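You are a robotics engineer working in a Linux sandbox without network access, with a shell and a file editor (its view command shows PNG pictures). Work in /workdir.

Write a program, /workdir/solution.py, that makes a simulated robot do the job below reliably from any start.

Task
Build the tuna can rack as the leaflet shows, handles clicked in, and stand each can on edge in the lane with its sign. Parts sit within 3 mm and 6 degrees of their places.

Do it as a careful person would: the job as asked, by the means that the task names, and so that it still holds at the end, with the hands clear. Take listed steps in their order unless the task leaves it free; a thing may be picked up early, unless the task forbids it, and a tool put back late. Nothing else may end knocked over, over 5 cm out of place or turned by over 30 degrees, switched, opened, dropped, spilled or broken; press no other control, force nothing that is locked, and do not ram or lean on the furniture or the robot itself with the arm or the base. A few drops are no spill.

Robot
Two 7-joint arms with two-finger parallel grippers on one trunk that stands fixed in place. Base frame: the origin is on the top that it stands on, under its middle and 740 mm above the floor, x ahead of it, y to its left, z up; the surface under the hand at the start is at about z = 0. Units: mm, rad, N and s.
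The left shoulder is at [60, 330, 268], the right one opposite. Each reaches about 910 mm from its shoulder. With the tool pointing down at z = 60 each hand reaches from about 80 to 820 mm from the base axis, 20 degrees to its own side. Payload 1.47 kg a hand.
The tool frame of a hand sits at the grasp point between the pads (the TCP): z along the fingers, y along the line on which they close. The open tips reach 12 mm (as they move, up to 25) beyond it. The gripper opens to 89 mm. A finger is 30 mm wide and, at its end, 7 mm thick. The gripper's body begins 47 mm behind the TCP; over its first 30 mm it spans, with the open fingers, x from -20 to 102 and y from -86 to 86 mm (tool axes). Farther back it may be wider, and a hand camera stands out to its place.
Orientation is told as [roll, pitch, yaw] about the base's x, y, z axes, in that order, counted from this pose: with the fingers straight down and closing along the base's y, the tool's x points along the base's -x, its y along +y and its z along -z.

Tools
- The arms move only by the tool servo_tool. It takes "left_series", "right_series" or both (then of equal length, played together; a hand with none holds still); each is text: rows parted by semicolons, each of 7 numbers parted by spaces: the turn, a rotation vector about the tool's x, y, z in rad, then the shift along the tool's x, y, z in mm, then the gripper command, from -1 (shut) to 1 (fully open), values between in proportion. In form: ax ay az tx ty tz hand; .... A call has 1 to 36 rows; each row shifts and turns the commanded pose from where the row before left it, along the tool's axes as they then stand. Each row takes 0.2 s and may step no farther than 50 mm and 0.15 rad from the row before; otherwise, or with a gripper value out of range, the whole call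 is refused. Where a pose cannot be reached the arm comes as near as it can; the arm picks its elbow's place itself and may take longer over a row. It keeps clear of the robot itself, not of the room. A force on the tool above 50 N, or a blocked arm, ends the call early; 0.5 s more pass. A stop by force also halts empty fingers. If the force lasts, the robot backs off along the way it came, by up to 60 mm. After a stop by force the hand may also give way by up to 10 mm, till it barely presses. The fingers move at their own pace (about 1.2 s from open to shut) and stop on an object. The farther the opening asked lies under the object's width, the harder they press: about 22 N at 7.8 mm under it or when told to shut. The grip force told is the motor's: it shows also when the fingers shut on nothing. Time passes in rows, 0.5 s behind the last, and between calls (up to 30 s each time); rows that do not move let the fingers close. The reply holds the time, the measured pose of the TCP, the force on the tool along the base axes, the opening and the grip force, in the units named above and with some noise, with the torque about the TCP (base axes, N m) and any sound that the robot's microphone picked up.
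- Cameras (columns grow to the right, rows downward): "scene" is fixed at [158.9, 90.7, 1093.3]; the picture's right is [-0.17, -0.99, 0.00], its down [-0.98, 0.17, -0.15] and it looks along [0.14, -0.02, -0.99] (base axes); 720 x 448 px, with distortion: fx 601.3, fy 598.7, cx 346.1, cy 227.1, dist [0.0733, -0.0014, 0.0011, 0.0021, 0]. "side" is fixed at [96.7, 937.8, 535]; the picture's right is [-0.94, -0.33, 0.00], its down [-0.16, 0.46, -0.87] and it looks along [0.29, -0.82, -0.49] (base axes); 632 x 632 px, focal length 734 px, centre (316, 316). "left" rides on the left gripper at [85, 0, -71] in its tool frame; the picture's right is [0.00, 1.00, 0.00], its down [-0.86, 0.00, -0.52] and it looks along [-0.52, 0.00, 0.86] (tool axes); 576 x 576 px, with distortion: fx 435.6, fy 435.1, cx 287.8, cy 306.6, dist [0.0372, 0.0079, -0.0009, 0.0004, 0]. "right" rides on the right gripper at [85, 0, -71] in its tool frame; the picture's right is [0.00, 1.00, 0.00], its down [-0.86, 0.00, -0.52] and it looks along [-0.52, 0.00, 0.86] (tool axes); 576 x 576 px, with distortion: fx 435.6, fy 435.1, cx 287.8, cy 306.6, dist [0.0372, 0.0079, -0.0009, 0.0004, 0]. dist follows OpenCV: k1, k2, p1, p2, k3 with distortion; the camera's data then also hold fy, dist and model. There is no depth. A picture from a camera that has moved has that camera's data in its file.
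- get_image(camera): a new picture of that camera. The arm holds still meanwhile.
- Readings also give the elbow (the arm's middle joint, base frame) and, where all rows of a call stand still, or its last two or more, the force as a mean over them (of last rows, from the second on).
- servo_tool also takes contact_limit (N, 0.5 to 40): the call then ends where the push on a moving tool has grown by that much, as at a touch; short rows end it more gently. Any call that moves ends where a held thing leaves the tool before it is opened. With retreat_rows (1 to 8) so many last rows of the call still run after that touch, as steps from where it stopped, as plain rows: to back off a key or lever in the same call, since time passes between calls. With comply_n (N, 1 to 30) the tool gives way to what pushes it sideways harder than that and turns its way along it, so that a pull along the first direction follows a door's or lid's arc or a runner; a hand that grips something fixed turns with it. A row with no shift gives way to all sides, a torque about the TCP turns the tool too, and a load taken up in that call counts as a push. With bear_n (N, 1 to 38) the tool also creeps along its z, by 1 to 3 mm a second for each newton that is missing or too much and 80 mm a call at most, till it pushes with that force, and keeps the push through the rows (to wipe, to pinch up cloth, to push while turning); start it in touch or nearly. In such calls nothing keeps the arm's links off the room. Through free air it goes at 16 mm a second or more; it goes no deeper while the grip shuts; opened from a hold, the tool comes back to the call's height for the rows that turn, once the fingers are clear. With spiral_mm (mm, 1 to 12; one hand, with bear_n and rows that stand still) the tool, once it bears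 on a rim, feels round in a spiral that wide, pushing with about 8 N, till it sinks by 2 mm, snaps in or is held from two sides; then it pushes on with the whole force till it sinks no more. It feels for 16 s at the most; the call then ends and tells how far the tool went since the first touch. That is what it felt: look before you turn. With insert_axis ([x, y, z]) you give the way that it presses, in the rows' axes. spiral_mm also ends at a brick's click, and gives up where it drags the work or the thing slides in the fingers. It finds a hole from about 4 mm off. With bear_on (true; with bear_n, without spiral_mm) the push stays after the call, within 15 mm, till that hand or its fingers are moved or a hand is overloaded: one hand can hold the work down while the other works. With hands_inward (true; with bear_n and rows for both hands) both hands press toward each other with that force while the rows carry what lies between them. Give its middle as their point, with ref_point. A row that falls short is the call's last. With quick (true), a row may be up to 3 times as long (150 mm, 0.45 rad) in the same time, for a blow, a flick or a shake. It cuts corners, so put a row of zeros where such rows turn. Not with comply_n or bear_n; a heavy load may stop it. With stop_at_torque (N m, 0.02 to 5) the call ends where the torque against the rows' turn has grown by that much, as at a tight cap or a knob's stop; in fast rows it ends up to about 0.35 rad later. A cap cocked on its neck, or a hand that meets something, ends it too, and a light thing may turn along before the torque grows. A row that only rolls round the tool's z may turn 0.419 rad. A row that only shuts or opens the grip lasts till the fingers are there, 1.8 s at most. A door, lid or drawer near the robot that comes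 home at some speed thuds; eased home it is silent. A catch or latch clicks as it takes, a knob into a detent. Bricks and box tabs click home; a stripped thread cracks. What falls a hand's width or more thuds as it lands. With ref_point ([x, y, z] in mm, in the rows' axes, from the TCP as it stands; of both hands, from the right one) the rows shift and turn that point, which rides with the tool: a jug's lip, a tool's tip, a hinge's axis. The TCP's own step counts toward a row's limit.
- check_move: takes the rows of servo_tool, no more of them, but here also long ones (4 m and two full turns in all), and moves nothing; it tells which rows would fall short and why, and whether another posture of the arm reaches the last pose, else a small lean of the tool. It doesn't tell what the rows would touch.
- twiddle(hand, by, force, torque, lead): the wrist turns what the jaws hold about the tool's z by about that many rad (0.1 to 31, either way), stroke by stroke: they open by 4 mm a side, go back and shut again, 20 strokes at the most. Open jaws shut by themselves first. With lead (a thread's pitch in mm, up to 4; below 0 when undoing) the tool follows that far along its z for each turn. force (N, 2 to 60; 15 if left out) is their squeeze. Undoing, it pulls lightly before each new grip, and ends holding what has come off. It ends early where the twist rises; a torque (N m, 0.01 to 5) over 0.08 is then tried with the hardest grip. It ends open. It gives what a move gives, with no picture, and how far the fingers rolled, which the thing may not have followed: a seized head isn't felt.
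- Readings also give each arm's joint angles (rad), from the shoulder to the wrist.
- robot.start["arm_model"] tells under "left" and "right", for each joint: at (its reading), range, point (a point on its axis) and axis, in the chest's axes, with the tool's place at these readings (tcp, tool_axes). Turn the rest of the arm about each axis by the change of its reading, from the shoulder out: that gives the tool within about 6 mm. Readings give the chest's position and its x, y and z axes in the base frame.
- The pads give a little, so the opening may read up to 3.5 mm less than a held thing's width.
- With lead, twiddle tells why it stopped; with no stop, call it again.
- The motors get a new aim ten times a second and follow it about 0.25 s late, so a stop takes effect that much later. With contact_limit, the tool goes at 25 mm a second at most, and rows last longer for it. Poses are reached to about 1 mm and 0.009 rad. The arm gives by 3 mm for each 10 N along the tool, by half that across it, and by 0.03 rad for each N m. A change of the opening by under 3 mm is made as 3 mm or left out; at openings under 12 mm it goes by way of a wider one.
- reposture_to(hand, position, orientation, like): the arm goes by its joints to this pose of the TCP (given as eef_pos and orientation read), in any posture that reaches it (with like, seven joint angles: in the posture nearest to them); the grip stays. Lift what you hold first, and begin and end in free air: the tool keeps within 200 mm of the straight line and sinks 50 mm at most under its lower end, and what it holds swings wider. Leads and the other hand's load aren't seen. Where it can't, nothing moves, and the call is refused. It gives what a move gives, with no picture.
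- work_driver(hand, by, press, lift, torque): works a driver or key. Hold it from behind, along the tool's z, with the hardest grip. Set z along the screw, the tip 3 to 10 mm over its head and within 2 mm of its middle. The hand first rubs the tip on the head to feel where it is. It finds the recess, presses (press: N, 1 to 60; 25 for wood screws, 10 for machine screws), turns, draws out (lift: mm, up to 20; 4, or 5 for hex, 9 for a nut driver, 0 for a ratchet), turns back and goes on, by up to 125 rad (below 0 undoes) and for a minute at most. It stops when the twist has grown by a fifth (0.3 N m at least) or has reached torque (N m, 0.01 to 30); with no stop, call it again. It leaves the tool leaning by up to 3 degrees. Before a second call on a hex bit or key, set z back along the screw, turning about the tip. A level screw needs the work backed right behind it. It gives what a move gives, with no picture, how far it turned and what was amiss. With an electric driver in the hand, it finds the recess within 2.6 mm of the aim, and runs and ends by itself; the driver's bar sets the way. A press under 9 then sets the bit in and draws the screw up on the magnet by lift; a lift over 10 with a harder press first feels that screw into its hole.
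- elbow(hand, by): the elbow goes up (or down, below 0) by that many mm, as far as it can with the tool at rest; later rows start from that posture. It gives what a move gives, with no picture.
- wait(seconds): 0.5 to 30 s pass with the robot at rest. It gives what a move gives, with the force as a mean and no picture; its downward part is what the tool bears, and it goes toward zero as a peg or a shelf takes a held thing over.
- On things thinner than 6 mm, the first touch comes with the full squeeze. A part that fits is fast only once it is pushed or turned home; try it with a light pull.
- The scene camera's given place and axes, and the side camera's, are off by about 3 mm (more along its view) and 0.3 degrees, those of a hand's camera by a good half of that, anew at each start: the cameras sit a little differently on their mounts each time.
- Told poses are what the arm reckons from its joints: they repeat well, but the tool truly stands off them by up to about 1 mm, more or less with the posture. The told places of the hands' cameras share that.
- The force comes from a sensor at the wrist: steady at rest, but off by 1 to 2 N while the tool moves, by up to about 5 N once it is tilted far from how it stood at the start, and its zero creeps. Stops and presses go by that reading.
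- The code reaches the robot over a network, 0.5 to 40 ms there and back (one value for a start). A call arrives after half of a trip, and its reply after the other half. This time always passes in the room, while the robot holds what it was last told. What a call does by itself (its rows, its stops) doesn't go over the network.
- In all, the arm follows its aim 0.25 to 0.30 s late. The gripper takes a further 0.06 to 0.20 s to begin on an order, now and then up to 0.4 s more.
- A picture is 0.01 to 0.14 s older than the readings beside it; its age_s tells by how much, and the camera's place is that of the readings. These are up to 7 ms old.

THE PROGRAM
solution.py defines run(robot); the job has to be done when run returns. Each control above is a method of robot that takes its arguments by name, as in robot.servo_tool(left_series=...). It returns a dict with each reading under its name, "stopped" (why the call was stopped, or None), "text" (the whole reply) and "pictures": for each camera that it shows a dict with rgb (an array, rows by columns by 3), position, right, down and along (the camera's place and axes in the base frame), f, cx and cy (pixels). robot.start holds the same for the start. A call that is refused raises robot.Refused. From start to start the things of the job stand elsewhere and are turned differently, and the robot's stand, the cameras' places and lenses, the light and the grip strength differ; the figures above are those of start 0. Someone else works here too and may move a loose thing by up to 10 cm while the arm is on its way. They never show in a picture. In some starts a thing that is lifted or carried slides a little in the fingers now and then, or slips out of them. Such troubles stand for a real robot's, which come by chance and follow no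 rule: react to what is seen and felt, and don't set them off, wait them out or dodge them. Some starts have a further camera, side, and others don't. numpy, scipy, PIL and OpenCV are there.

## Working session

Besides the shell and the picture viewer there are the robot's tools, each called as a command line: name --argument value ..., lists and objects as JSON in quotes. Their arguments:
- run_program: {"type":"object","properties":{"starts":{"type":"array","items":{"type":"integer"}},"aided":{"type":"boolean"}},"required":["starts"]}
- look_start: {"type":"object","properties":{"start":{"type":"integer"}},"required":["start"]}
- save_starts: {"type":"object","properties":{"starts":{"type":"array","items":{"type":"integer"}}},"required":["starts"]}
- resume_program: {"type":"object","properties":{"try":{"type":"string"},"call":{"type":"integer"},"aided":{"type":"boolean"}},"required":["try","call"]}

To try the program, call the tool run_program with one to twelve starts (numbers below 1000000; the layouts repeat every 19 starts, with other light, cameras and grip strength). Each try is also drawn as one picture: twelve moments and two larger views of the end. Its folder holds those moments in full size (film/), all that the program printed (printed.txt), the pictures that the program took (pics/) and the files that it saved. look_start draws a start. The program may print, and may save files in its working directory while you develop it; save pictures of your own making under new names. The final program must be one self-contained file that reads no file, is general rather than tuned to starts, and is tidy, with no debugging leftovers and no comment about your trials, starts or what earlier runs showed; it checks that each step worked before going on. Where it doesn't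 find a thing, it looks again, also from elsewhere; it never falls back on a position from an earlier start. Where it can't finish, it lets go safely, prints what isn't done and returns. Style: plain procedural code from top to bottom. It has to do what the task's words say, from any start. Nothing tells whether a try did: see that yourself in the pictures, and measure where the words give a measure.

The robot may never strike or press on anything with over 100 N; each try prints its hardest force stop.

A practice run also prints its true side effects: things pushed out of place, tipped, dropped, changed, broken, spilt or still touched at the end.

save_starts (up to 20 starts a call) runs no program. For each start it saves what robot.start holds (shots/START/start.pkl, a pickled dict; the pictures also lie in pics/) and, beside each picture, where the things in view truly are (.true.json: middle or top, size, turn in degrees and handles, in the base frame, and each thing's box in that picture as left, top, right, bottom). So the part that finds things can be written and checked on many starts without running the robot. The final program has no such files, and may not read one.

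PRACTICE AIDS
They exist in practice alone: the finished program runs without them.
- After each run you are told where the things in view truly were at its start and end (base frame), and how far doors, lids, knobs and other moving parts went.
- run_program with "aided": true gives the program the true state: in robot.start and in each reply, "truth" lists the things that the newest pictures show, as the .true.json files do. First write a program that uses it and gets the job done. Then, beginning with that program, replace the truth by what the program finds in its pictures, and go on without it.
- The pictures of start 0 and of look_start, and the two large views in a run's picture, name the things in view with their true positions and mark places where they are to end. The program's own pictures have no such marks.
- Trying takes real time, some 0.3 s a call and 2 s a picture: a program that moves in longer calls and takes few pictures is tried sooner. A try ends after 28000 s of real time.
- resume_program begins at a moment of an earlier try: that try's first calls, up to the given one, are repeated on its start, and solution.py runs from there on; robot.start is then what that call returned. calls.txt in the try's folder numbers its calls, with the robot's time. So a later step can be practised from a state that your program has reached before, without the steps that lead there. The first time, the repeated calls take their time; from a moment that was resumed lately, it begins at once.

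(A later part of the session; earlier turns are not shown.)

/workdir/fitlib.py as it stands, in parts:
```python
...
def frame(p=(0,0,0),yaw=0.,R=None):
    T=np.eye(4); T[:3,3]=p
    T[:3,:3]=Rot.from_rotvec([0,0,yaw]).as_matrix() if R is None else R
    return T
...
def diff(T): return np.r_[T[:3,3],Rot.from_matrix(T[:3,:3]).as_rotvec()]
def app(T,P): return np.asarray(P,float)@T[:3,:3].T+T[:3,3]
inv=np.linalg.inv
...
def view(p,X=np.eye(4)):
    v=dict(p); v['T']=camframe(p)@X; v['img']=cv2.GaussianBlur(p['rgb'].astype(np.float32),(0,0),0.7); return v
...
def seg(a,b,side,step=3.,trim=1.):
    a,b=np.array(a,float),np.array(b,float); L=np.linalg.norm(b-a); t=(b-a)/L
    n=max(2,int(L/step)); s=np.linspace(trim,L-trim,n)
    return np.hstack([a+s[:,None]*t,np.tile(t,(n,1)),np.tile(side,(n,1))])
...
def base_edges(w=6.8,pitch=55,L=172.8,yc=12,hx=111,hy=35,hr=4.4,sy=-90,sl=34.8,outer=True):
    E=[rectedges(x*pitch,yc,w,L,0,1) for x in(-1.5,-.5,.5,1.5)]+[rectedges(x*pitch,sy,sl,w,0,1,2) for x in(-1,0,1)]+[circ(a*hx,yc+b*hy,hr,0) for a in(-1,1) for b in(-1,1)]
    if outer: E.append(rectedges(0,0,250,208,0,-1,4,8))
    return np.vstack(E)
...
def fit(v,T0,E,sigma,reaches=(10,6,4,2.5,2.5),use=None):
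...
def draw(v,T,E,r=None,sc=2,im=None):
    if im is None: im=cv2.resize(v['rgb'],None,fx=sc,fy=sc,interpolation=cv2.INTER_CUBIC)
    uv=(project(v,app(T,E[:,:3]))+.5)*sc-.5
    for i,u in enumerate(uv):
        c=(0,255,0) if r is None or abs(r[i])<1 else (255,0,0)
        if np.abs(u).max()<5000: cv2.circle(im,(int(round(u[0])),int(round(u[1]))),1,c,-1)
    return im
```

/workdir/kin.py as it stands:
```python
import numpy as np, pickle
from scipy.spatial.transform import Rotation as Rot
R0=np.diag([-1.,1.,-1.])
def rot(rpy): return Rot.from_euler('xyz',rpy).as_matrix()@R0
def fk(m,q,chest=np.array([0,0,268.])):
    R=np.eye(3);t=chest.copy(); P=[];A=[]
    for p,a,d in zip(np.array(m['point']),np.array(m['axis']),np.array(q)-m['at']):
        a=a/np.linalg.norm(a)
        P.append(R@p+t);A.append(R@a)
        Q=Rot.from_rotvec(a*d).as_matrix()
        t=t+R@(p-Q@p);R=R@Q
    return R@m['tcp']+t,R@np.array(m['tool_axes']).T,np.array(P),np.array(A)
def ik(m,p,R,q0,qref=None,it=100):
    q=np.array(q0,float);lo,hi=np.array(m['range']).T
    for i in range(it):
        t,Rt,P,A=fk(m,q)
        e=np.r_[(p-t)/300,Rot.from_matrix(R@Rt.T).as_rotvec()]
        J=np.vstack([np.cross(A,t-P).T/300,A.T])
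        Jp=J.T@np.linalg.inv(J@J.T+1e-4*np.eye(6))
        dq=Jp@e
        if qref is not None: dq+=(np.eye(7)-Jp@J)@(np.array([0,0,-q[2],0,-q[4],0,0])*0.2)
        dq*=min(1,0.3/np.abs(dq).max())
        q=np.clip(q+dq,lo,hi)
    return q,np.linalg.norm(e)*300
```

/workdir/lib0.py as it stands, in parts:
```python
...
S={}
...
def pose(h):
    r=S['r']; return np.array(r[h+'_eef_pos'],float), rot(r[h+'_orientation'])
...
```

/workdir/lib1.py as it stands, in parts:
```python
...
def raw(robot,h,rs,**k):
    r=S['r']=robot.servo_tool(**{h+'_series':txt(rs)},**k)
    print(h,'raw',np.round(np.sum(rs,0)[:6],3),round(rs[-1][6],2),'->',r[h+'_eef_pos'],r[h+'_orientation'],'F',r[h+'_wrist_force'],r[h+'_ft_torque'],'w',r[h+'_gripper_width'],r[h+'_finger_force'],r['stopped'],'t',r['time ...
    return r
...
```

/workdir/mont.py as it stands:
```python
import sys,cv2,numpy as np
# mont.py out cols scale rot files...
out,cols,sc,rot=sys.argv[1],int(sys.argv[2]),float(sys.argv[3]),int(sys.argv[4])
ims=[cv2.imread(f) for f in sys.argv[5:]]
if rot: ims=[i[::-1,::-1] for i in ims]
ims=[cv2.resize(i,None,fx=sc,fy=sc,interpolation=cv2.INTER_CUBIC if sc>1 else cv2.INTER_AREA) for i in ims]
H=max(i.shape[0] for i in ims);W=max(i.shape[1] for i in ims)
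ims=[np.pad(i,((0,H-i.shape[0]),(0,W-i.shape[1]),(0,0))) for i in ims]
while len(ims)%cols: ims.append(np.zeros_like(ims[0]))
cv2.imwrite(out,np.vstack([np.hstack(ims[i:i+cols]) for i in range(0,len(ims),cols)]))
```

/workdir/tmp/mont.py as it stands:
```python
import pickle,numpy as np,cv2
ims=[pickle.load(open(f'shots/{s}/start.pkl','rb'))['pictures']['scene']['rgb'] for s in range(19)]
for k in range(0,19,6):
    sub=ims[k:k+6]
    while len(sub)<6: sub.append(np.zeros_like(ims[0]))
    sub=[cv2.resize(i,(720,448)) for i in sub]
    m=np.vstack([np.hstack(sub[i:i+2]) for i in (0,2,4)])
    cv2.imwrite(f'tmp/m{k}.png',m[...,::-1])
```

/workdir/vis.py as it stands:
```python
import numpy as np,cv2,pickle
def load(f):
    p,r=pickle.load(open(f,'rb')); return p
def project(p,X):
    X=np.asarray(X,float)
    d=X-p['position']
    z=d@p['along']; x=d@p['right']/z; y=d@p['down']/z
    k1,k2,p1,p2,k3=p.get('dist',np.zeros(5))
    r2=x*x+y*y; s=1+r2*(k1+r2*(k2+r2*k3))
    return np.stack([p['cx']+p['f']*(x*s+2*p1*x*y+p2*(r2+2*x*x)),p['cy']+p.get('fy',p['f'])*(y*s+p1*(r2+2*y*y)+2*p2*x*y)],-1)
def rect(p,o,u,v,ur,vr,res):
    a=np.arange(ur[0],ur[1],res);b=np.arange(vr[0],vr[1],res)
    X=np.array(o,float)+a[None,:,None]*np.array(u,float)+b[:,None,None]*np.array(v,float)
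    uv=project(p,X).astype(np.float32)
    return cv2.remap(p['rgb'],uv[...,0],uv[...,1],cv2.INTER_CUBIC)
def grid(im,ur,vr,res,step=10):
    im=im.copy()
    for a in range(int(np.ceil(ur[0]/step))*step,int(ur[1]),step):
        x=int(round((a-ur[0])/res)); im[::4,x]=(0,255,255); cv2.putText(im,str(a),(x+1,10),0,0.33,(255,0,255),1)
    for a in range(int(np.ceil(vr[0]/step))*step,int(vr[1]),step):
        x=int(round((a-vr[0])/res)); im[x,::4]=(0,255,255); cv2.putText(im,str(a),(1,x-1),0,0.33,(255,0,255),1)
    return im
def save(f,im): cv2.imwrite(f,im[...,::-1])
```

run_program --starts '[1]' --aided true

```text
start 1: the program ran to its end; ended at 55 s after 60 calls; force stops 0; side effects: cr panel3 is still touched; picture: runs/005_start1/film.png
truly, at the start (base frame, mm): can rack base middle [288.0, 117.0, 7.0], turned -90.0 degrees; lane panel middle [365.0, 510.0, 30.0], turned 0.0 degrees; lane panel middle [365.0, 465.0, 30.0], turned 0.0 degrees; lane panel middle [365.0, 420.0, 30.0], turned 0.0 degrees; lane panel middle [365.0, 375.0, 30.0], turned 0.0 degrees; cross rail middle [240.0, 430.0, 27.0], turned -90.0 degrees; cross rail middle [195.0, 430.0, 27.0], turned -90.0 degrees; brine sign middle [215.0, -200.0, 28.0], turned -90.0 degrees; brine tuna can middle [406.0, -285.0, 43.0], turned -180.0 degrees; brine tuna can middle [316.0, -115.0, 43.0], turned -180.0 degrees; oil sign middle [215.0, -285.0, 28.0], turned -90.0 degrees; oil tuna can middle [406.0, -115.0, 43.0], turned -180.0 degrees; oil tuna can middle [316.0, -200.0, 43.0], turned -180.0 degrees; chilli sign middle [215.0, -115.0, 28.0], turned -90.0 degrees; chilli tuna can middle [406.0, -200.0, 43.0], turned -180.0 degrees; chilli tuna can middle [316.0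, -285.0, 43.0], turned -180.0 degrees
truly, at the end (base frame, mm): can rack base middle [288.0, 117.0, 7.0], turned -90.0 degrees; lane panel middle [365.0, 510.0, 30.0], turned 0.0 degrees; lane panel middle [365.0, 465.0, 30.0], turned 0.0 degrees; lane panel middle [365.0, 420.0, 30.0], turned 0.0 degrees; lane panel middle [300.0, 145.0, 43.0], turned 0.0 degrees; cross rail middle [240.0, 430.0, 27.0], turned -90.0 degrees; cross rail middle [195.0, 430.0, 27.0], turned -90.0 degrees; brine sign middle [215.0, -200.0, 28.0], turned -90.0 degrees; brine tuna can middle [406.0, -285.0, 43.0], turned -180.0 degrees; brine tuna can middle [316.0, -115.0, 43.0], turned -180.0 degrees; oil sign middle [215.0, -285.0, 28.0], turned -90.0 degrees; oil tuna can middle [406.0, -115.0, 43.0], turned -180.0 degrees; oil tuna can middle [316.0, -200.0, 43.0], turned -180.0 degrees; chilli sign middle [215.0, -115.0, 28.0], turned -90.0 degrees; chilli tuna can middle [406.0, -200.0, 43.0], turned -180.0 degrees; chilli tuna can middle [316.0, -285.0, 43.0], turned -180.0 degrees

left raw [0 0 0 0 0 1] 1 -> [291.4, 114.4, 145.6] [-0.002, 0.002, 3.131] F [0.3, -0.2, 0.1] [0.03, 0.06, 0.01] w 88.7 0.1 None t 32.5 [ 43.3 -23.8  -0.3 154.5  -0.3  49.1  42.7] []
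left raw [0 0 0 0 0 1] 1 -> [291.4, 114.6, 144.4] [-0.002, 0.002, 3.131] F [0.1, -0.4, 0.1] [0.06, 0.02, 0.0] w 88.7 0.0 None t 33.3 [ 43.3 -23.6  -0.3 154.6  -0.3  48.9  42.7] []
left raw [0 0 0 0 0 1] 1 -> [291.2, 114.2, 143.5] [-0.002, 0.002, 3.131] F [0.3, -0.1, 0.0] [0.03, 0.04, 0.01] w 88.7 0.0 None t 34.0 [ 43.3 -23.5  -0.3 154.7  -0.3  48.7  42.7] []
left raw [0 0 0 0 0 1] 1 -> [291.3, 114.5, 142.2] [-0.002, 0.002, 3.131] F [0.2, -0.2, 0.1] [0.04, 0.03, 0.0] w 88.7 0.1 None t 34.8 [ 43.3 -23.4  -0.3 154.8  -0.3  48.5  42.7] []
left rp [365, 375, 110] [0.    0.    3.142] -> [365.1, 375.1, 109.9] [0.0, 0.0, 3.14] None t 36.6 J [-0.138, -0.358, -0.01, 2.772, -0.005, 0.728, -0.145] 1.84
left raw [0. 0. 0. 0. 0. 0.] -0.46 -> [365.1, 375.4, 109.7] [-0.002, 0.001, 3.14] F [0.3, -0.1, 0.3] [0.02, 0.04, 0.01] w 24.1 0.1 None t 38.6 [ -7.9 -20.5  -0.6 158.8  -0.4  41.6  -8.2] []
left raw [ 0.  0.  0.  0.  0. 53.] -0.46 -> [364.7, 374.9, 56.8] [-0.002, 0.0, 3.14] F [0.1, 0.0, 0.0] [0.01, 0.03, 0.0] w 24.1 0.0 None t 40.0 [ -7.8 -10.5  -0.7 161.5  -0.4  29.   -8.2] []
left raw [0 0 0 0 0 0] -1 -> [364.8, 375.1, 56.8] [-0.002, 0.001, 3.14] F [0.1, 0.0, 0.0] [0.02, 0.0, 0.0] w 6.1 27.1 None t 41.9 [ -7.8 -10.5  -0.7 161.5  -0.4  28.9  -8.2] []
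left raw [  0   0   0   0   0 -90] -1 -> [365.0, 374.9, 146.9] [-0.002, 0.001, 3.14] F [0.3, -0.2, -0.2] [0.04, 0.05, 0.0] w 6.1 27.0 None t 43.7 [ -7.7 -25.8  -0.6 155.8  -0.4  49.9  -8.1] []
left rp [300, 144.5, 130] [0.    0.    3.142] -> [299.5, 144.1, 129.8] [0.0, 0.0, 3.14] None t 45.4 J [0.634, -0.429, 0.028, 2.761, 0.017, 0.812, 0.644] 3.45
left raw [0 0 0 0 0 0] -1 -> [299.7, 144.4, 130.0] [0.0, 0.0, 3.14] F [0.2, -0.2, -0.2] [0.03, 0.05, 0.01] w 6.1 27.2 None t 46.4 [ 36.2 -24.7   1.6 158.2   0.9  46.5  36.9] []
left raw [ 0  0  0  0  0 60] -1 -> [299.7, 145.0, 70.1] [0.0, 0.0, 3.14] F [0.3, -0.2, -0.2] [0.03, 0.05, 0.01] w 6.1 27.2 None t 47.9 [ 35.7 -14.3   2.1 162.    1.   32.3  36.8] []
right rp [300, -40, 150] [ 0.    -0.7    1.571] -> [299.9, -39.8, 149.9] [0.004, -0.7, 1.569] None t 53.6 J [1.532, -0.592, -0.866, 2.894, 0.468, 0.222, 1.791] 10.55
right raw [0 0 0 0 0 0] 1 -> [299.8, -39.7, 149.9] [0.002, -0.7, 1.571] F [-0.5, -0.1, -0.1] [0.02, -0.06, -0.04] w 88.7 0.0 None t 54.5 [ 87.7 -33.9 -49.6 165.8  26.8  12.8 102.5] []
```

```bash
cd /workdir/runs/005_start1; sed -E 's/ F \[.* t / t /' printed.txt | cut -c1-200 | head -42;  python3 ../../mont.py ../../tmp/a.png 3 1.1 0 p_over.png p_at.png p_up.png p_h1.png p_h2.png p_side.png
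```

```text
left rp [290, 117, 150] [0.    0.    3.142] -> [289.9, 117.0, 150.2] [-0.001, 0.003, 3.138] None t 2.7 J [0.756, -0.435, -0.007, 2.698, -0.007, 0.878, 0.75] 2.99
left raw [0 0 0 0 0 0] 1 -> [289.8, 117.0, 150.0] [-0.001, 0.002, 3.14] t 3.7 [ 43.3 -24.9  -0.4 154.6  -0.4  50.3  43.1] []
left raw [0.  0.  0.  0.  0.2 0. ] 1 -> [289.9, 116.9, 150.1] [-0.001, 0.002, 3.14] t 4.5 [ 43.3 -24.9  -0.4 154.6  -0.4  50.3  43.1] []
left raw [0.  0.  0.  0.  0.2 0. ] 1 -> [289.9, 116.9, 150.1] [-0.001, 0.002, 3.14] t 5.3 [ 43.3 -24.9  -0.3 154.6  -0.4  50.3  43.1] []
left raw [0.  0.  0.  0.  0.2 0. ] 1 -> [289.9, 116.9, 150.1] [-0.001, 0.002, 3.14] t 6.1 [ 43.3 -24.9  -0.4 154.6  -0.4  50.3  43.1] []
left raw [0.  0.  0.  0.  0.2 0. ] 1 -> [289.9, 116.9, 150.1] [-0.001, 0.002, 3.14] t 6.8 [ 43.3 -24.9  -0.3 154.6  -0.4  50.3  43.1] []
left raw [0.  0.  0.  0.  0.2 0. ] 1 -> [290.4, 116.0, 150.2] [-0.001, 0.002, 3.14] t 7.6 [ 43.3 -24.7  -0.3 154.4  -0.4  50.2  43.2] []
left raw [0.  0.  0.  0.  0.2 0. ] 1 -> [290.4, 116.1, 150.1] [-0.001, 0.002, 3.14] t 8.4 [ 43.3 -24.7  -0.3 154.4  -0.4  50.2  43.2] []
left raw [0.  0.  0.  0.  0.2 0. ] 1 -> [289.7, 115.3, 149.9] [-0.001, 0.003, 3.14] t 9.2 [ 43.4 -24.7  -0.2 154.5  -0.3  50.2  43.3] []
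left raw [0.  0.  0.  0.  0.2 0. ] 1 -> [289.8, 115.4, 150.0] [-0.001, 0.002, 3.14] t 9.9 [ 43.3 -24.7  -0.2 154.5  -0.3  50.2  43.3] []
left raw [0.  0.  0.  0.  0.2 0. ] 1 -> [289.8, 115.3, 150.0] [-0.001, 0.002, 3.14] t 10.7 [ 43.3 -24.7  -0.2 154.5  -0.3  50.2  43.3] []
left raw [0.  0.  0.  0.  0.2 0. ] 1 -> [289.8, 115.3, 150.0] [-0.001, 0.002, 3.14] t 11.5 [ 43.3 -24.7  -0.2 154.5  -0.3  50.2  43.3] []
left raw [0.  0.  0.  0.  0.2 0. ] 1 -> [290.3, 114.5, 150.2] [-0.001, 0.003, 3.14] t 12.3 [ 43.4 -24.5  -0.2 154.3  -0.3  50.2  43.3] []
left raw [0.  0.  0.  0.  0.2 0. ] 1 -> [290.3, 114.6, 150.1] [-0.001, 0.002, 3.14] t 13.1 [ 43.4 -24.5  -0.2 154.3  -0.3  50.1  43.3] []
left raw [0.  0.  0.  0.  0.2 0. ] 1 -> [290.3, 114.6, 150.1] [-0.001, 0.002, 3.14] t 13.8 [ 43.4 -24.5  -0.2 154.3  -0.3  50.1  43.3] []
left raw [0.  0.  0.  0.  0.2 0. ] 1 -> [290.3, 114.6, 150.1] [-0.001, 0.002, 3.14] t 14.6 [ 43.4 -24.5  -0.2 154.3  -0.3  50.1  43.3] []
left raw [0.  0.  0.  0.2 0.  0. ] 1 -> [290.3, 114.6, 150.1] [-0.001, 0.002, 3.14] t 15.4 [ 43.4 -24.5  -0.2 154.3  -0.3  50.1  43.3] []
left raw [0.  0.  0.  0.2 0.  0. ] 1 -> [290.3, 114.6, 150.1] [-0.001, 0.002, 3.14] t 16.2 [ 43.4 -24.5  -0.2 154.3  -0.3  50.1  43.3] []
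left raw [0.  0.  0.  0.2 0.  0. ] 1 -> [290.3, 114.6, 150.1] [-0.001, 0.002, 3.14] t 16.9 [ 43.4 -24.5  -0.2 154.3  -0.3  50.1  43.3] []
left raw [0.  0.  0.  0.2 0.  0. ] 1 -> [290.7, 113.8, 150.0] [-0.001, 0.003, 3.14] t 17.7 [ 43.4 -24.3  -0.1 154.1  -0.3  50.1  43.4] []
left raw [0.  0.  0.  0.2 0.  0. ] 1 -> [290.6, 113.9, 149.9] [-0.001, 0.002, 3.14] t 18.5 [ 43.4 -24.3  -0.1 154.1  -0.3  50.1  43.3] []
left raw [0.  0.  0.  0.2 0.  0. ] 1 -> [290.7, 113.9, 149.9] [-0.001, 0.002, 3.14] t 19.3 [ 43.4 -24.3  -0.1 154.1  -0.3  50.1  43.3] []
left raw [0.  0.  0.  0.2 0.  0. ] 1 -> [291.6, 114.3, 150.2] [-0.002, 0.002, 3.142] t 20.1 [ 43.3 -24.2  -0.3 154.1  -0.3  50.1  43.2] []
left raw [0.  0.  0.  0.2 0.  0. ] 1 -> [291.5, 114.3, 150.2] [-0.002, 0.002, 3.14] t 20.8 [ 43.3 -24.2  -0.2 154.1  -0.3  50.1  43.2] []
left raw [0.    0.    0.001 0.    0.    0.   ] 1 -> [291.5, 114.3, 150.2] [-0.002, 0.002, 3.14] t 21.6 [ 43.3 -24.2  -0.2 154.1  -0.3  50.1  43.2] []
left raw [0.    0.    0.001 0.    0.    0.   ] 1 -> [291.5, 114.3, 150.2] [-0.002, 0.002, 3.14] t 22.4 [ 43.3 -24.2  -0.2 154.1  -0.3  50.1  43.2] []
left raw [0.    0.    0.001 0.    0.    0.   ] 1 -> [291.5, 114.3, 150.2] [-0.002, 0.002, 3.14] t 23.2 [ 43.3 -24.2  -0.2 154.1  -0.3  50.1  43.2] []
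left raw [0.    0.    0.001 0.    0.    0.   ] 1 -> [291.5, 114.3, 150.2] [-0.002, 0.002, 3.14] t 23.9 [ 43.3 -24.2  -0.2 154.1  -0.3  50.1  43.2] []
left raw [0.    0.    0.001 0.    0.    0.   ] 1 -> [291.5, 114.3, 150.2] [-0.002, 0.002, 3.14] t 24.7 [ 43.3 -24.2  -0.2 154.1  -0.3  50.1  43.2] []
left raw [0.    0.    0.001 0.    0.    0.   ] 1 -> [291.5, 114.3, 150.2] [-0.002, 0.002, 3.14] t 25.5 [ 43.3 -24.2  -0.2 154.1  -0.3  50.1  43.2] []
left raw [0.    0.    0.001 0.    0.    0.   ] 1 -> [291.5, 114.3, 150.1] [-0.002, 0.002, 3.131] t 26.3 [ 43.4 -24.2  -0.3 154.1  -0.4  50.1  42.7] []
left raw [0.    0.    0.001 0.    0.    0.   ] 1 -> [291.5, 114.3, 150.1] [-0.002, 0.002, 3.131] t 27.0 [ 43.4 -24.2  -0.3 154.1  -0.4  50.1  42.7] []
left raw [0.    0.    0.001 0.    0.    0.   ] 1 -> [291.5, 114.3, 150.1] [-0.002, 0.002, 3.131] t 27.8 [ 43.4 -24.2  -0.3 154.1  -0.4  50.1  42.7] []
left raw [0.    0.    0.001 0.    0.    0.   ] 1 -> [291.5, 114.3, 150.1] [-0.002, 0.003, 3.131] t 28.6 [ 43.4 -24.2  -0.3 154.1  -0.4  50.1  42.7] []
left raw [0 0 0 0 0 1] 1 -> [291.4, 114.3, 148.7] [-0.002, 0.002, 3.131] t 29.4 [ 43.4 -24.1  -0.3 154.2  -0.4  49.8  42.7] []
left raw [0 0 0 0 0 1] 1 -> [291.3, 114.5, 147.4] [-0.002, 0.002, 3.131] t 30.1 [ 43.3 -24.   -0.3 154.3  -0.4  49.6  42.7] []
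left raw [0 0 0 0 0 1] 1 -> [291.5, 114.3, 146.6] [-0.002, 0.002, 3.131] t 30.9 [ 43.3 -23.9  -0.3 154.4  -0.3  49.4  42.7] []
left raw [0 0 0 0 0 1] 1 -> [291.4, 114.4, 145.5] [-0.002, 0.002, 3.131] t 31.7 [ 43.3 -23.7  -0.3 154.5  -0.3  49.1  42.7] []
left raw [0 0 0 0 0 1] 1 -> [291.4, 114.4, 145.6] [-0.002, 0.002, 3.131] t 32.5 [ 43.3 -23.8  -0.3 154.5  -0.3  49.1  42.7] []
left raw [0 0 0 0 0 1] 1 -> [291.4, 114.6, 144.4] [-0.002, 0.002, 3.131] t 33.3 [ 43.3 -23.6  -0.3 154.6  -0.3  48.9  42.7] []
left raw [0 0 0 0 0 1] 1 -> [291.2, 114.2, 143.5] [-0.002, 0.002, 3.131] t 34.0 [ 43.3 -23.5  -0.3 154.7  -0.3  48.7  42.7] []
left raw [0 0 0 0 0 1] 1 -> [291.3, 114.5, 142.2] [-0.002, 0.002, 3.131] t 34.8 [ 43.3 -23.4  -0.3 154.8  -0.3  48.5  42.7] []
```

View /workdir/tmp/a.png

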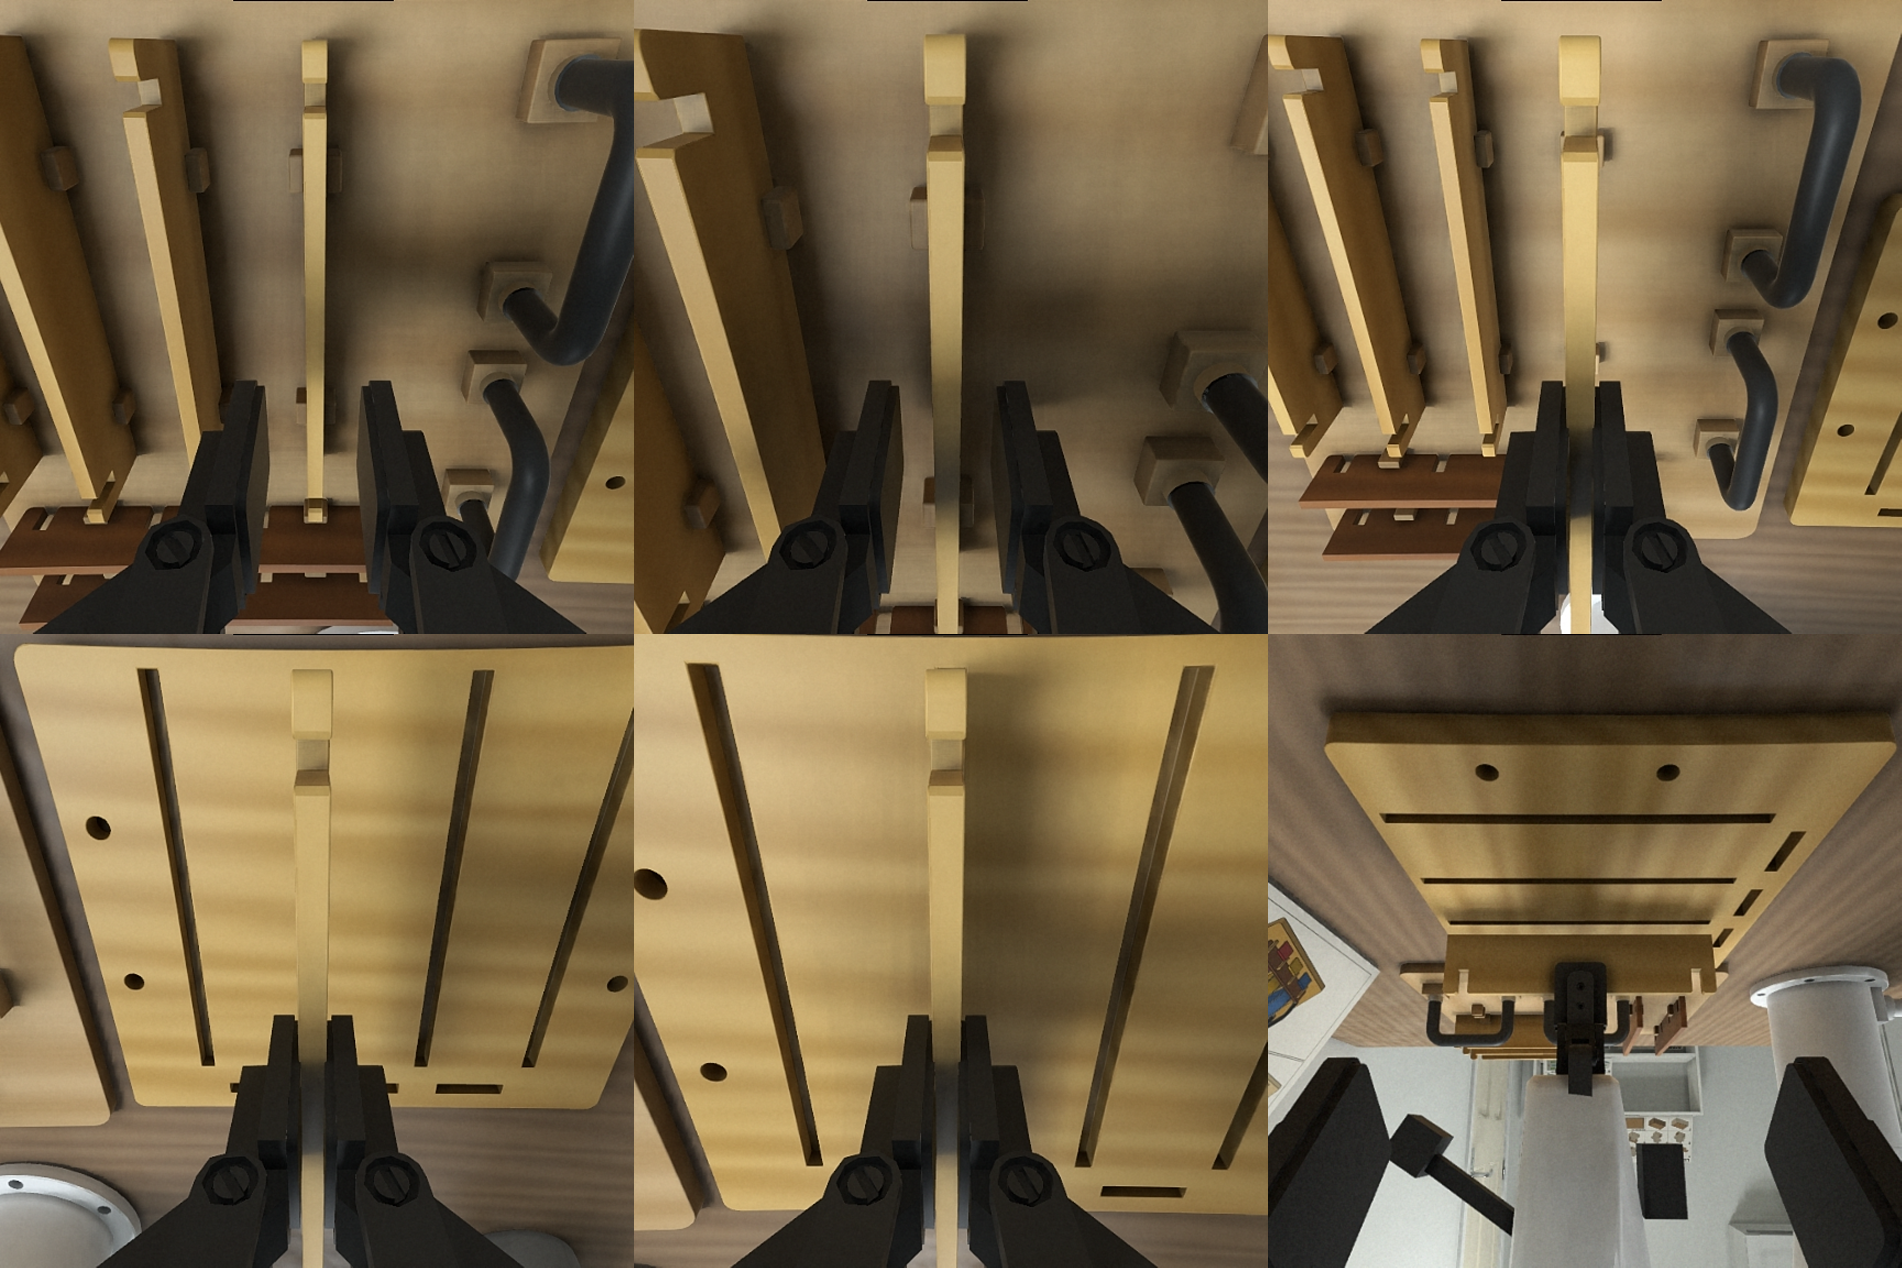

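```bash
cd /workdir; cat >> fitlib.py <<'E'
def panel_edges():
    E=[seg((-69,s*3,0),(69,s*3,0),(0,-s,0),2) for s in(-1,1)]
    for a in(-1,1):
        E+=[seg((a*79.5,s*3,0),(a*84,s*3,0),(0,-s,0),1,0) for s in(-1,1)]
        E+=[seg((a*78,-2,-1),(a*78,2,-1),(a,0,0),.5,0),seg((a*86,-2,-2),(a*86,2,-2),(-a,0,0),.5,0)]
    return np.vstack(E)
E
cat > tmp/t.py <<'E'
import sys; sys.path.insert(0,'/workdir')
from fitlib import *
from vis import load,save
np.set_printoptions(precision=3,suppress=True,linewidth=150)
T0=frame([288,117,14],-np.pi/2)
E=base_edges(7,55,173,12,111,35,4.5,-90,35)
CAM=frame([85,0,-71],R=np.array([[0,1,0],[-.857,0,-.516],[-.516,0,.857]]).T)
ims=[]
for f in ['b1','p_h1','p_h2']:
    v=view(load('runs/005_start1/'+f+'.pkl'))
    T,r=fit(v,T0,E,[10,10,3,.01,.01,.1])
    print(f,diff(inv(T0)@T),np.nanmedian(np.abs(r)),np.isfinite(r).sum(),T[:3,3],v['position'])
P=panel_edges()
for f in ['p_at','p_grip','p_up','p_h1','p_h2']:
    v=view(load('runs/005_start1/'+f+'.pkl'))
    tool=v['T']@inv(CAM)
    T1=tool@frame([0,0,7],R=np.diag([1,-1,-1.]))
    T,r=fit(v,T1,P,[5,3,2,.002,.01,.02],(14,8,4,2.5,2.5))
    print(f,diff(inv(T1)@T),np.nanmedian(np.abs(r)),np.isfinite(r).sum(),T[:3,3],tool[:3,3])
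    ims.append(draw(v,T,P,r,3)[:,700:1050])
save('tmp/a.png',np.hstack(ims))
E
python3 tmp/t.py; cat runs/005_start1/calls.txt | tail -8
```

```text
b1 [-1.819  0.545 -2.015  0.001 -0.001 -0.005] 0.11306194271013462 802 [288.545 118.819  11.985] [375.1 117.7 220.7]
p_h1 [-1.551  0.501 -1.865  0.001 -0.001 -0.005] 0.1693244813476394 615 [288.501 118.551  12.135] [385.1 145.  200.3]
p_h2 [-1.74   0.481 -1.892  0.001 -0.001 -0.005] 0.1395426269919078 420 [288.481 118.74   12.108] [385.2 145.6 140.5]
p_at [ 0.529  0.948 -1.93   0.     0.001 -0.001] 0.12315729247443546 126 [365.716 377.084  47.546] [365.192 376.119  56.471]
p_grip [ 0.417  1.057 -1.337  0.     0.007 -0.004] 0.1578685614951965 126 [365.749 377.344  48.092] [365.331 376.27   56.424]
p_up [-0.191  1.192 -3.649 -0.     0.007 -0.004] 0.30744558643339065 109 [365.234 376.732 135.588] [365.425 375.519 146.231]
p_h1 [-0.149  1.157 -3.95  -0.     0.006 -0.003] 0.25847531742409385 114 [299.91  146.251 118.454] [300.068 145.088 129.399]
p_h2 [ 0.062  1.109 -2.416 -0.    -0.001 -0.004] 0.2836109197632065 126 [300.229 146.789  60.18 ] [300.174 145.676  69.592]
53 45.4 s reposture_to
54 46.4 s servo_tool
55 46.5 s get_image
56 47.9 s servo_tool
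57 47.9 s get_image
58 53.6 s reposture_to
59 54.5 s servo_tool
60 54.6 s get_image
```

View /workdir/tmp/a.png

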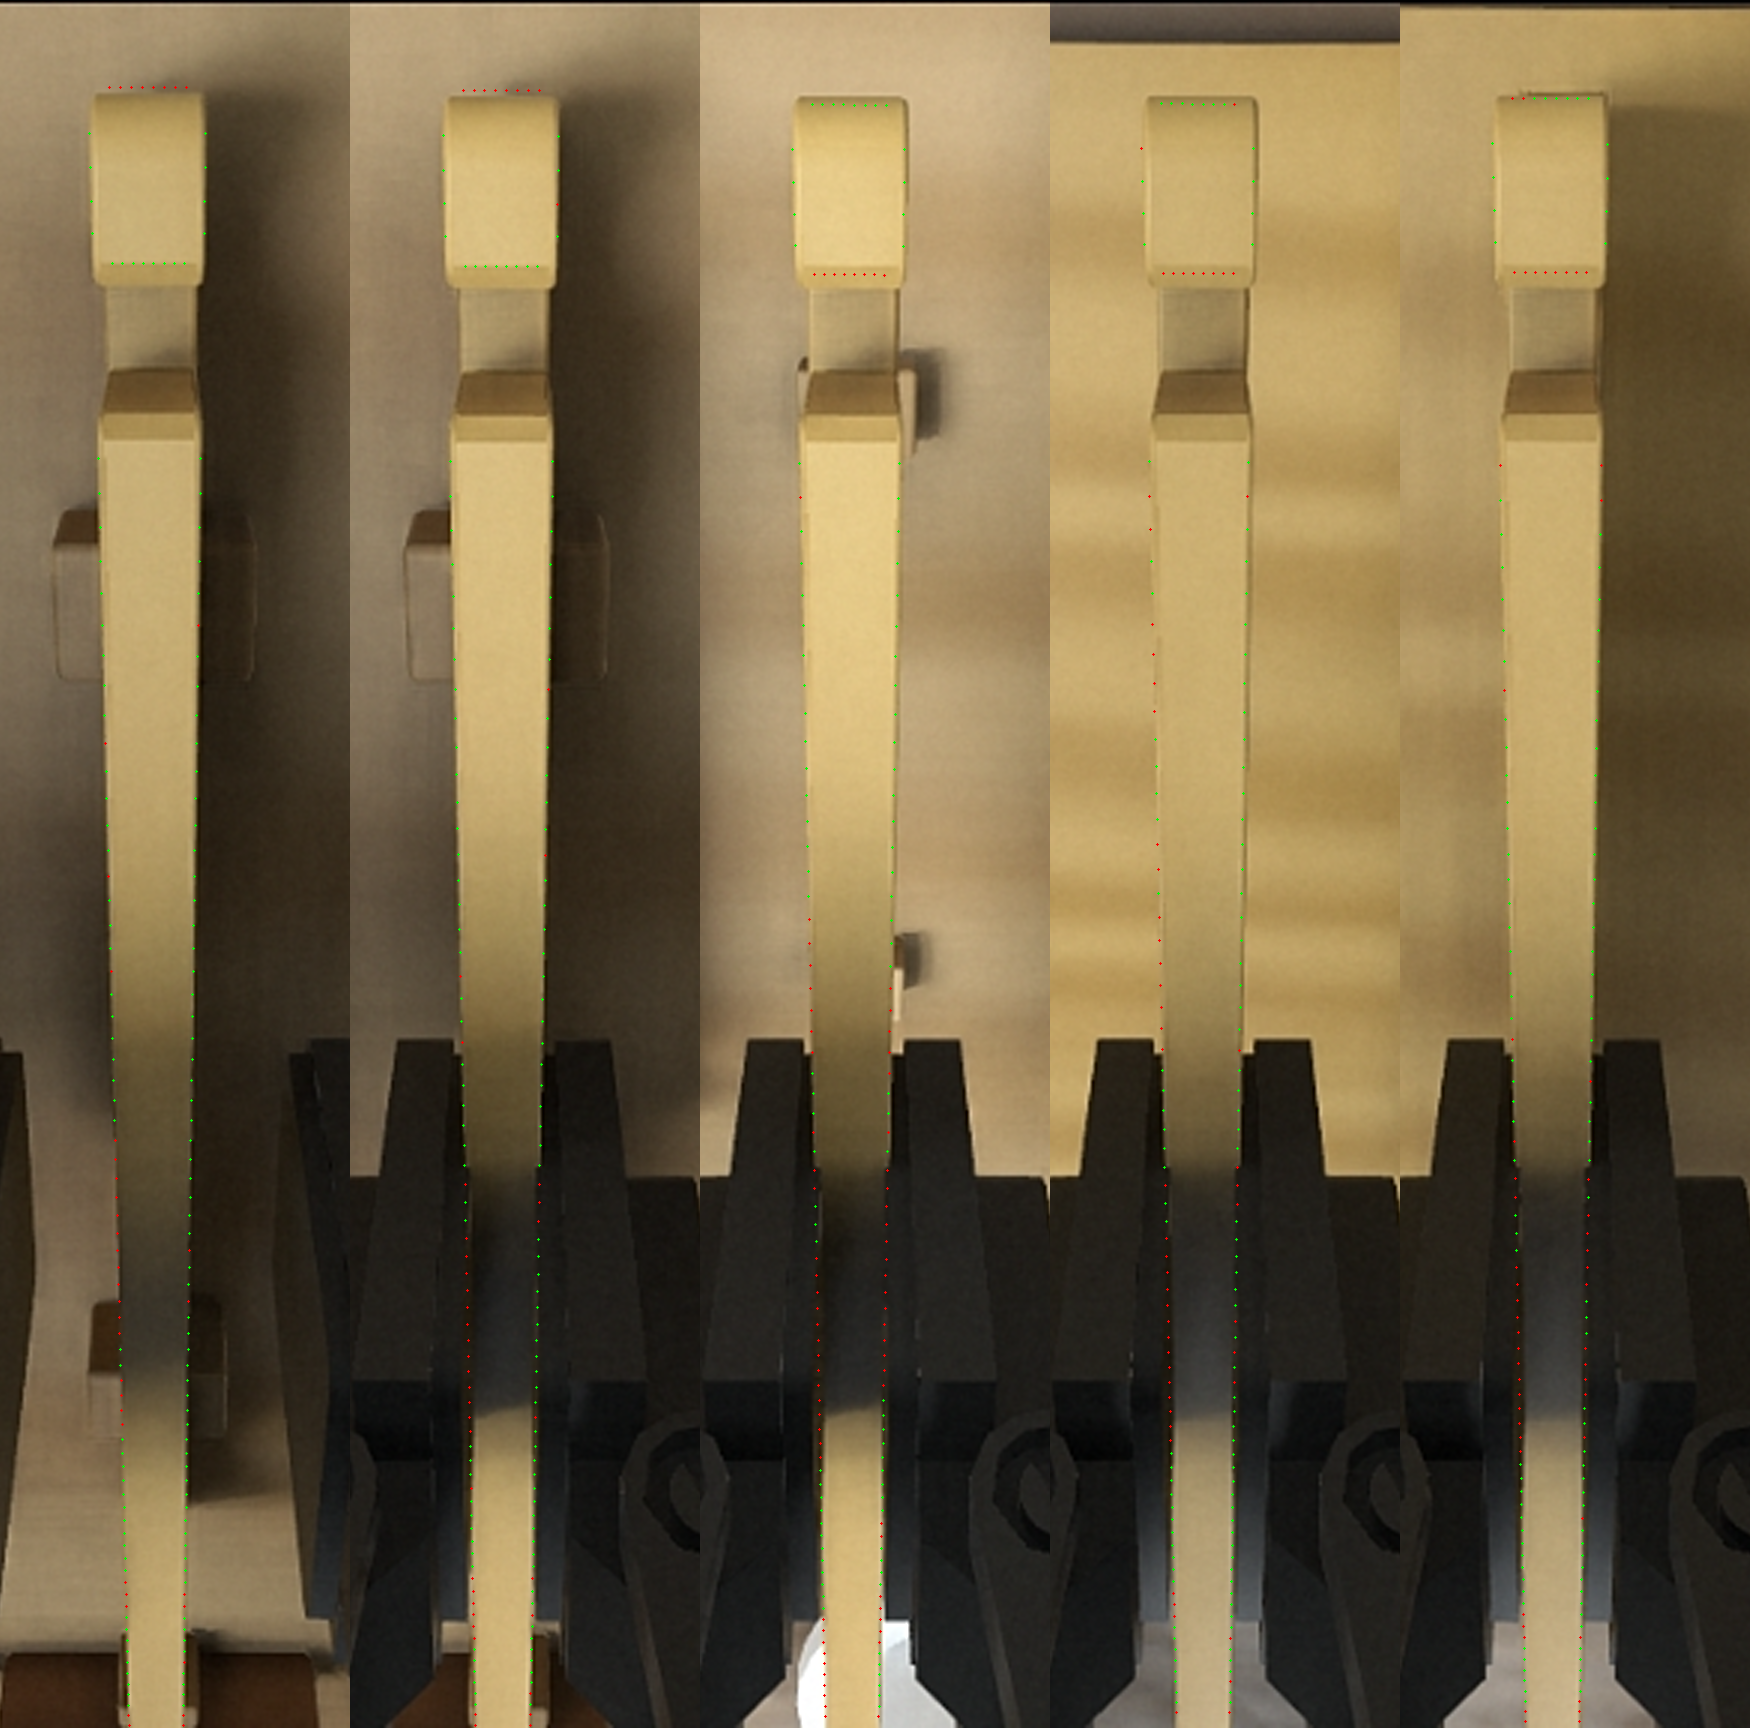

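```bash
cd /workdir; cat > ex4.py <<'E'
def run(robot):
    S['r']=robot.start
    pi=np.pi
    E=base_edges(7,55,173,12,111,35,4.5,-90,35)
    T0=frame([288.48,118.74,12.1],-np.pi/2-.005)
    z=[0,0,0,0,0,0,-1]
    for dx,dy in [(0,0),(0,.5),(0,-.5),(0,1),(0,-1),(0,1.5),(.7,0),(-.7,0),(1.5,0),(-1.5,0)]:
        r=robot.get_image(camera='left'); v=view(r['pictures']['left'])
        T,_=fit(v,T0,E,[10,10,3,.01,.01,.1]); T0=T
        slot=app(T,[-27.5,12,0]); 
        aim=slot[:2]-[0.5,1.8]
        print('=== ',dx,dy,'base',T[:3,3].round(2),diff(T)[5].round(4),'aim',aim.round(2))
        for k in range(2):
            p,R=pose('left')
            d=R.T@(np.r_[aim+[dx,dy],66+3*(1-k)]-p)
            raw(robot,'left',[[0,0,0,*d,-1],z,z])
        print('   off',(pose('left')[0][:2]-aim).round(2))
        r=raw(robot,'left',[[0,0,0,0,0,2,-1]]*10,contact_limit=6)
        print('   off',(pose('left')[0][:2]-aim).round(2))
        raw(robot,'left',[z,z])
        raw(robot,'left',[[0,0,0,0,0,-(72-pose('left')[0][2])/2,-1]]*2+[z,z])
E
(cat lib0.py; sed -n '5,$p' kin.py; cat fitlib.py lib1.py ex4.py) > solution.py
```

```text
(no output)
```

resume_program --try "005_start1" --call 56

```text
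start 1: the program ran to its end; ended at 115 s after 60 calls; force stops 0; side effects: cr panel3 is still touched; picture: runs/006_start1/film.png
truly, at the start (base frame, mm): can rack base middle [288.0, 117.0, 7.0], turned -90.0 degrees; lane panel middle [365.0, 510.0, 30.0], turned 0.0 degrees; lane panel middle [365.0, 465.0, 30.0], turned 0.0 degrees; lane panel middle [365.0, 420.0, 30.0], turned 0.0 degrees; lane panel middle [365.0, 375.0, 30.0], turned 0.0 degrees; cross rail middle [240.0, 430.0, 27.0], turned -90.0 degrees; cross rail middle [195.0, 430.0, 27.0], turned -90.0 degrees; brine sign middle [215.0, -200.0, 28.0], turned -90.0 degrees; brine tuna can middle [406.0, -285.0, 43.0], turned -180.0 degrees; brine tuna can middle [316.0, -115.0, 43.0], turned -180.0 degrees; oil sign middle [215.0, -285.0, 28.0], turned -90.0 degrees; oil tuna can middle [406.0, -115.0, 43.0], turned -180.0 degrees; oil tuna can middle [316.0, -200.0, 43.0], turned -180.0 degrees; chilli sign middle [215.0, -115.0, 28.0], turned -90.0 degrees; chilli tuna can middle [406.0, -200.0, 43.0], turned -180.0 degrees; chilli tuna can middle [316.0, -285.0, 43.0], turned -180.0 degrees
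truly, at the end (base frame, mm): can rack base middle [288.0, 117.0, 7.0], turned -90.0 degrees; lane panel middle [365.0, 510.0, 30.0], turned 0.0 degrees; lane panel middle [365.0, 465.0, 30.0], turned 0.0 degrees; lane panel middle [365.0, 420.0, 30.0], turned 0.0 degrees; lane panel middle [298.0, 145.0, 45.0], turned 0.0 degrees; cross rail middle [240.0, 430.0, 27.0], turned -90.0 degrees; cross rail middle [195.0, 430.0, 27.0], turned -90.0 degrees; brine sign middle [215.0, -200.0, 28.0], turned -90.0 degrees; brine tuna can middle [406.0, -285.0, 43.0], turned -180.0 degrees; brine tuna can middle [316.0, -115.0, 43.0], turned -180.0 degrees; oil sign middle [215.0, -285.0, 28.0], turned -90.0 degrees; oil tuna can middle [406.0, -115.0, 43.0], turned -180.0 degrees; oil tuna can middle [316.0, -200.0, 43.0], turned -180.0 degrees; chilli sign middle [215.0, -115.0, 28.0], turned -90.0 degrees; chilli tuna can middle [406.0, -200.0, 43.0], turned -180.0 degrees; chilli tuna can middle [316.0, -285.0, 43.0], turned -180.0 degrees
 -> [301.2, 144.1, 66.3] [0.0, 0.0, 3.14] F [0.3, -0.2, -0.1] [0.04, 0.04, 0.01] w 6.1 27.3 None t 104.0 [ 34.2 -13.2   3.8 161.9   1.7  31.3  36.3] []
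   off [ 1.08 -0.36]
left raw [ 0  0  0  0  0 20] -1 -> [300.9, 144.2, 59.9] [0.0, 0.002, 3.142] F [-0.5, 0.2, 0.7] [0.07, 0.02, 0.05] w 6.1 26.7 stopped in row 5 (left hand): the force on the tool changed by as much as was asked; the commanded pose now lies on the row's line, as far along as the tool got t 105.7 [ 34.1 -12.    3.9 162.2   1.5  29.8  36.6] [('stopped in row 5 (left hand)', "the force on the tool changed by as much as was asked; the commanded pose now lies on the row's line, as far along as the tool got")]
   off [ 0.78 -0.26]
left raw [0 0 0 0 0 0] -1 -> [300.9, 144.1, 59.9] [0.0, 0.0, 3.142] F [-0.7, 0.1, 0.5] [0.04, 0.03, 0.03] w 6.1 26.5 None t 106.6 [ 34.1 -12.    3.9 162.1   1.6  29.8  36.5] []
left raw [  0.    0.    0.    0.    0.  -12.1] -1 -> [301.0, 144.1, 72.1] [0.0, 0.0, 3.14] F [0.3, -0.2, -0.2] [0.05, 0.03, -0.01] w 6.1 27.2 None t 108.0 [ 34.1 -14.5   3.9 161.7   1.8  32.8  36.2] []
===  -1.5 0 base [288.56 118.65  12.  ] -1.5753 aim [300.18 144.3 ]
left raw [ 0.     0.     0.    -2.317 -0.194  3.1  ] -1 -> [299.4, 144.6, 69.1] [0.0, 0.0, 3.14] F [0.3, -0.4, -0.2] [0.06, 0.05, 0.0] w 6.1 27.5 None t 109.3 [ 34.2 -14.1   4.  162.1   1.8  32.   36.3] []
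left raw [ 0.     0.     0.    -0.716  0.303  3.1  ] -1 -> [298.2, 144.3, 65.7] [0.0, 0.0, 3.14] F [0.3, -0.1, 0.1] [0.03, 0.04, 0.0] w 6.1 27.6 None t 110.4 [ 34.2 -13.7   4.1 162.4   1.9  31.2  36.5] []
   off [-1.98  0.  ]
left raw [ 0  0  0  0  0 20] -1 -> [299.1, 144.1, 59.3] [0.002, -0.002, 3.138] F [0.3, -0.5, -0.1] [0.08, 0.02, 0.0] w 6.1 27.0 stopped in row 6 (left hand): the force on the tool changed by as much as was asked; the commanded pose now lies on the row's line, as far along as the tool got t 112.2 [ 34.1 -12.1   4.1 162.4   2.   29.7  36.2] [('stopped in row 6 (left hand)', "the force on the tool changed by as much as was asked; the commanded pose now lies on the row's line, as far along as the tool got")]
   off [-1.08 -0.2 ]
left raw [0 0 0 0 0 0] -1 -> [299.0, 144.2, 59.3] [0.002, -0.002, 3.138] F [0.1, -0.3, -0.1] [0.06, 0.01, 0.0] w 6.1 27.1 None t 113.2 [ 34.1 -12.1   4.1 162.4   2.   29.7  36.2] []
left raw [  0.    0.    0.    0.    0.  -12.7] -1 -> [298.3, 144.4, 72.3] [0.002, -0.002, 3.138] F [0.4, -0.2, 0.0] [0.04, 0.05, -0.01] w 6.1 27.2 None t 114.5 [ 34.1 -15.    4.1 162.1   2.2  32.9  36.1] []
```

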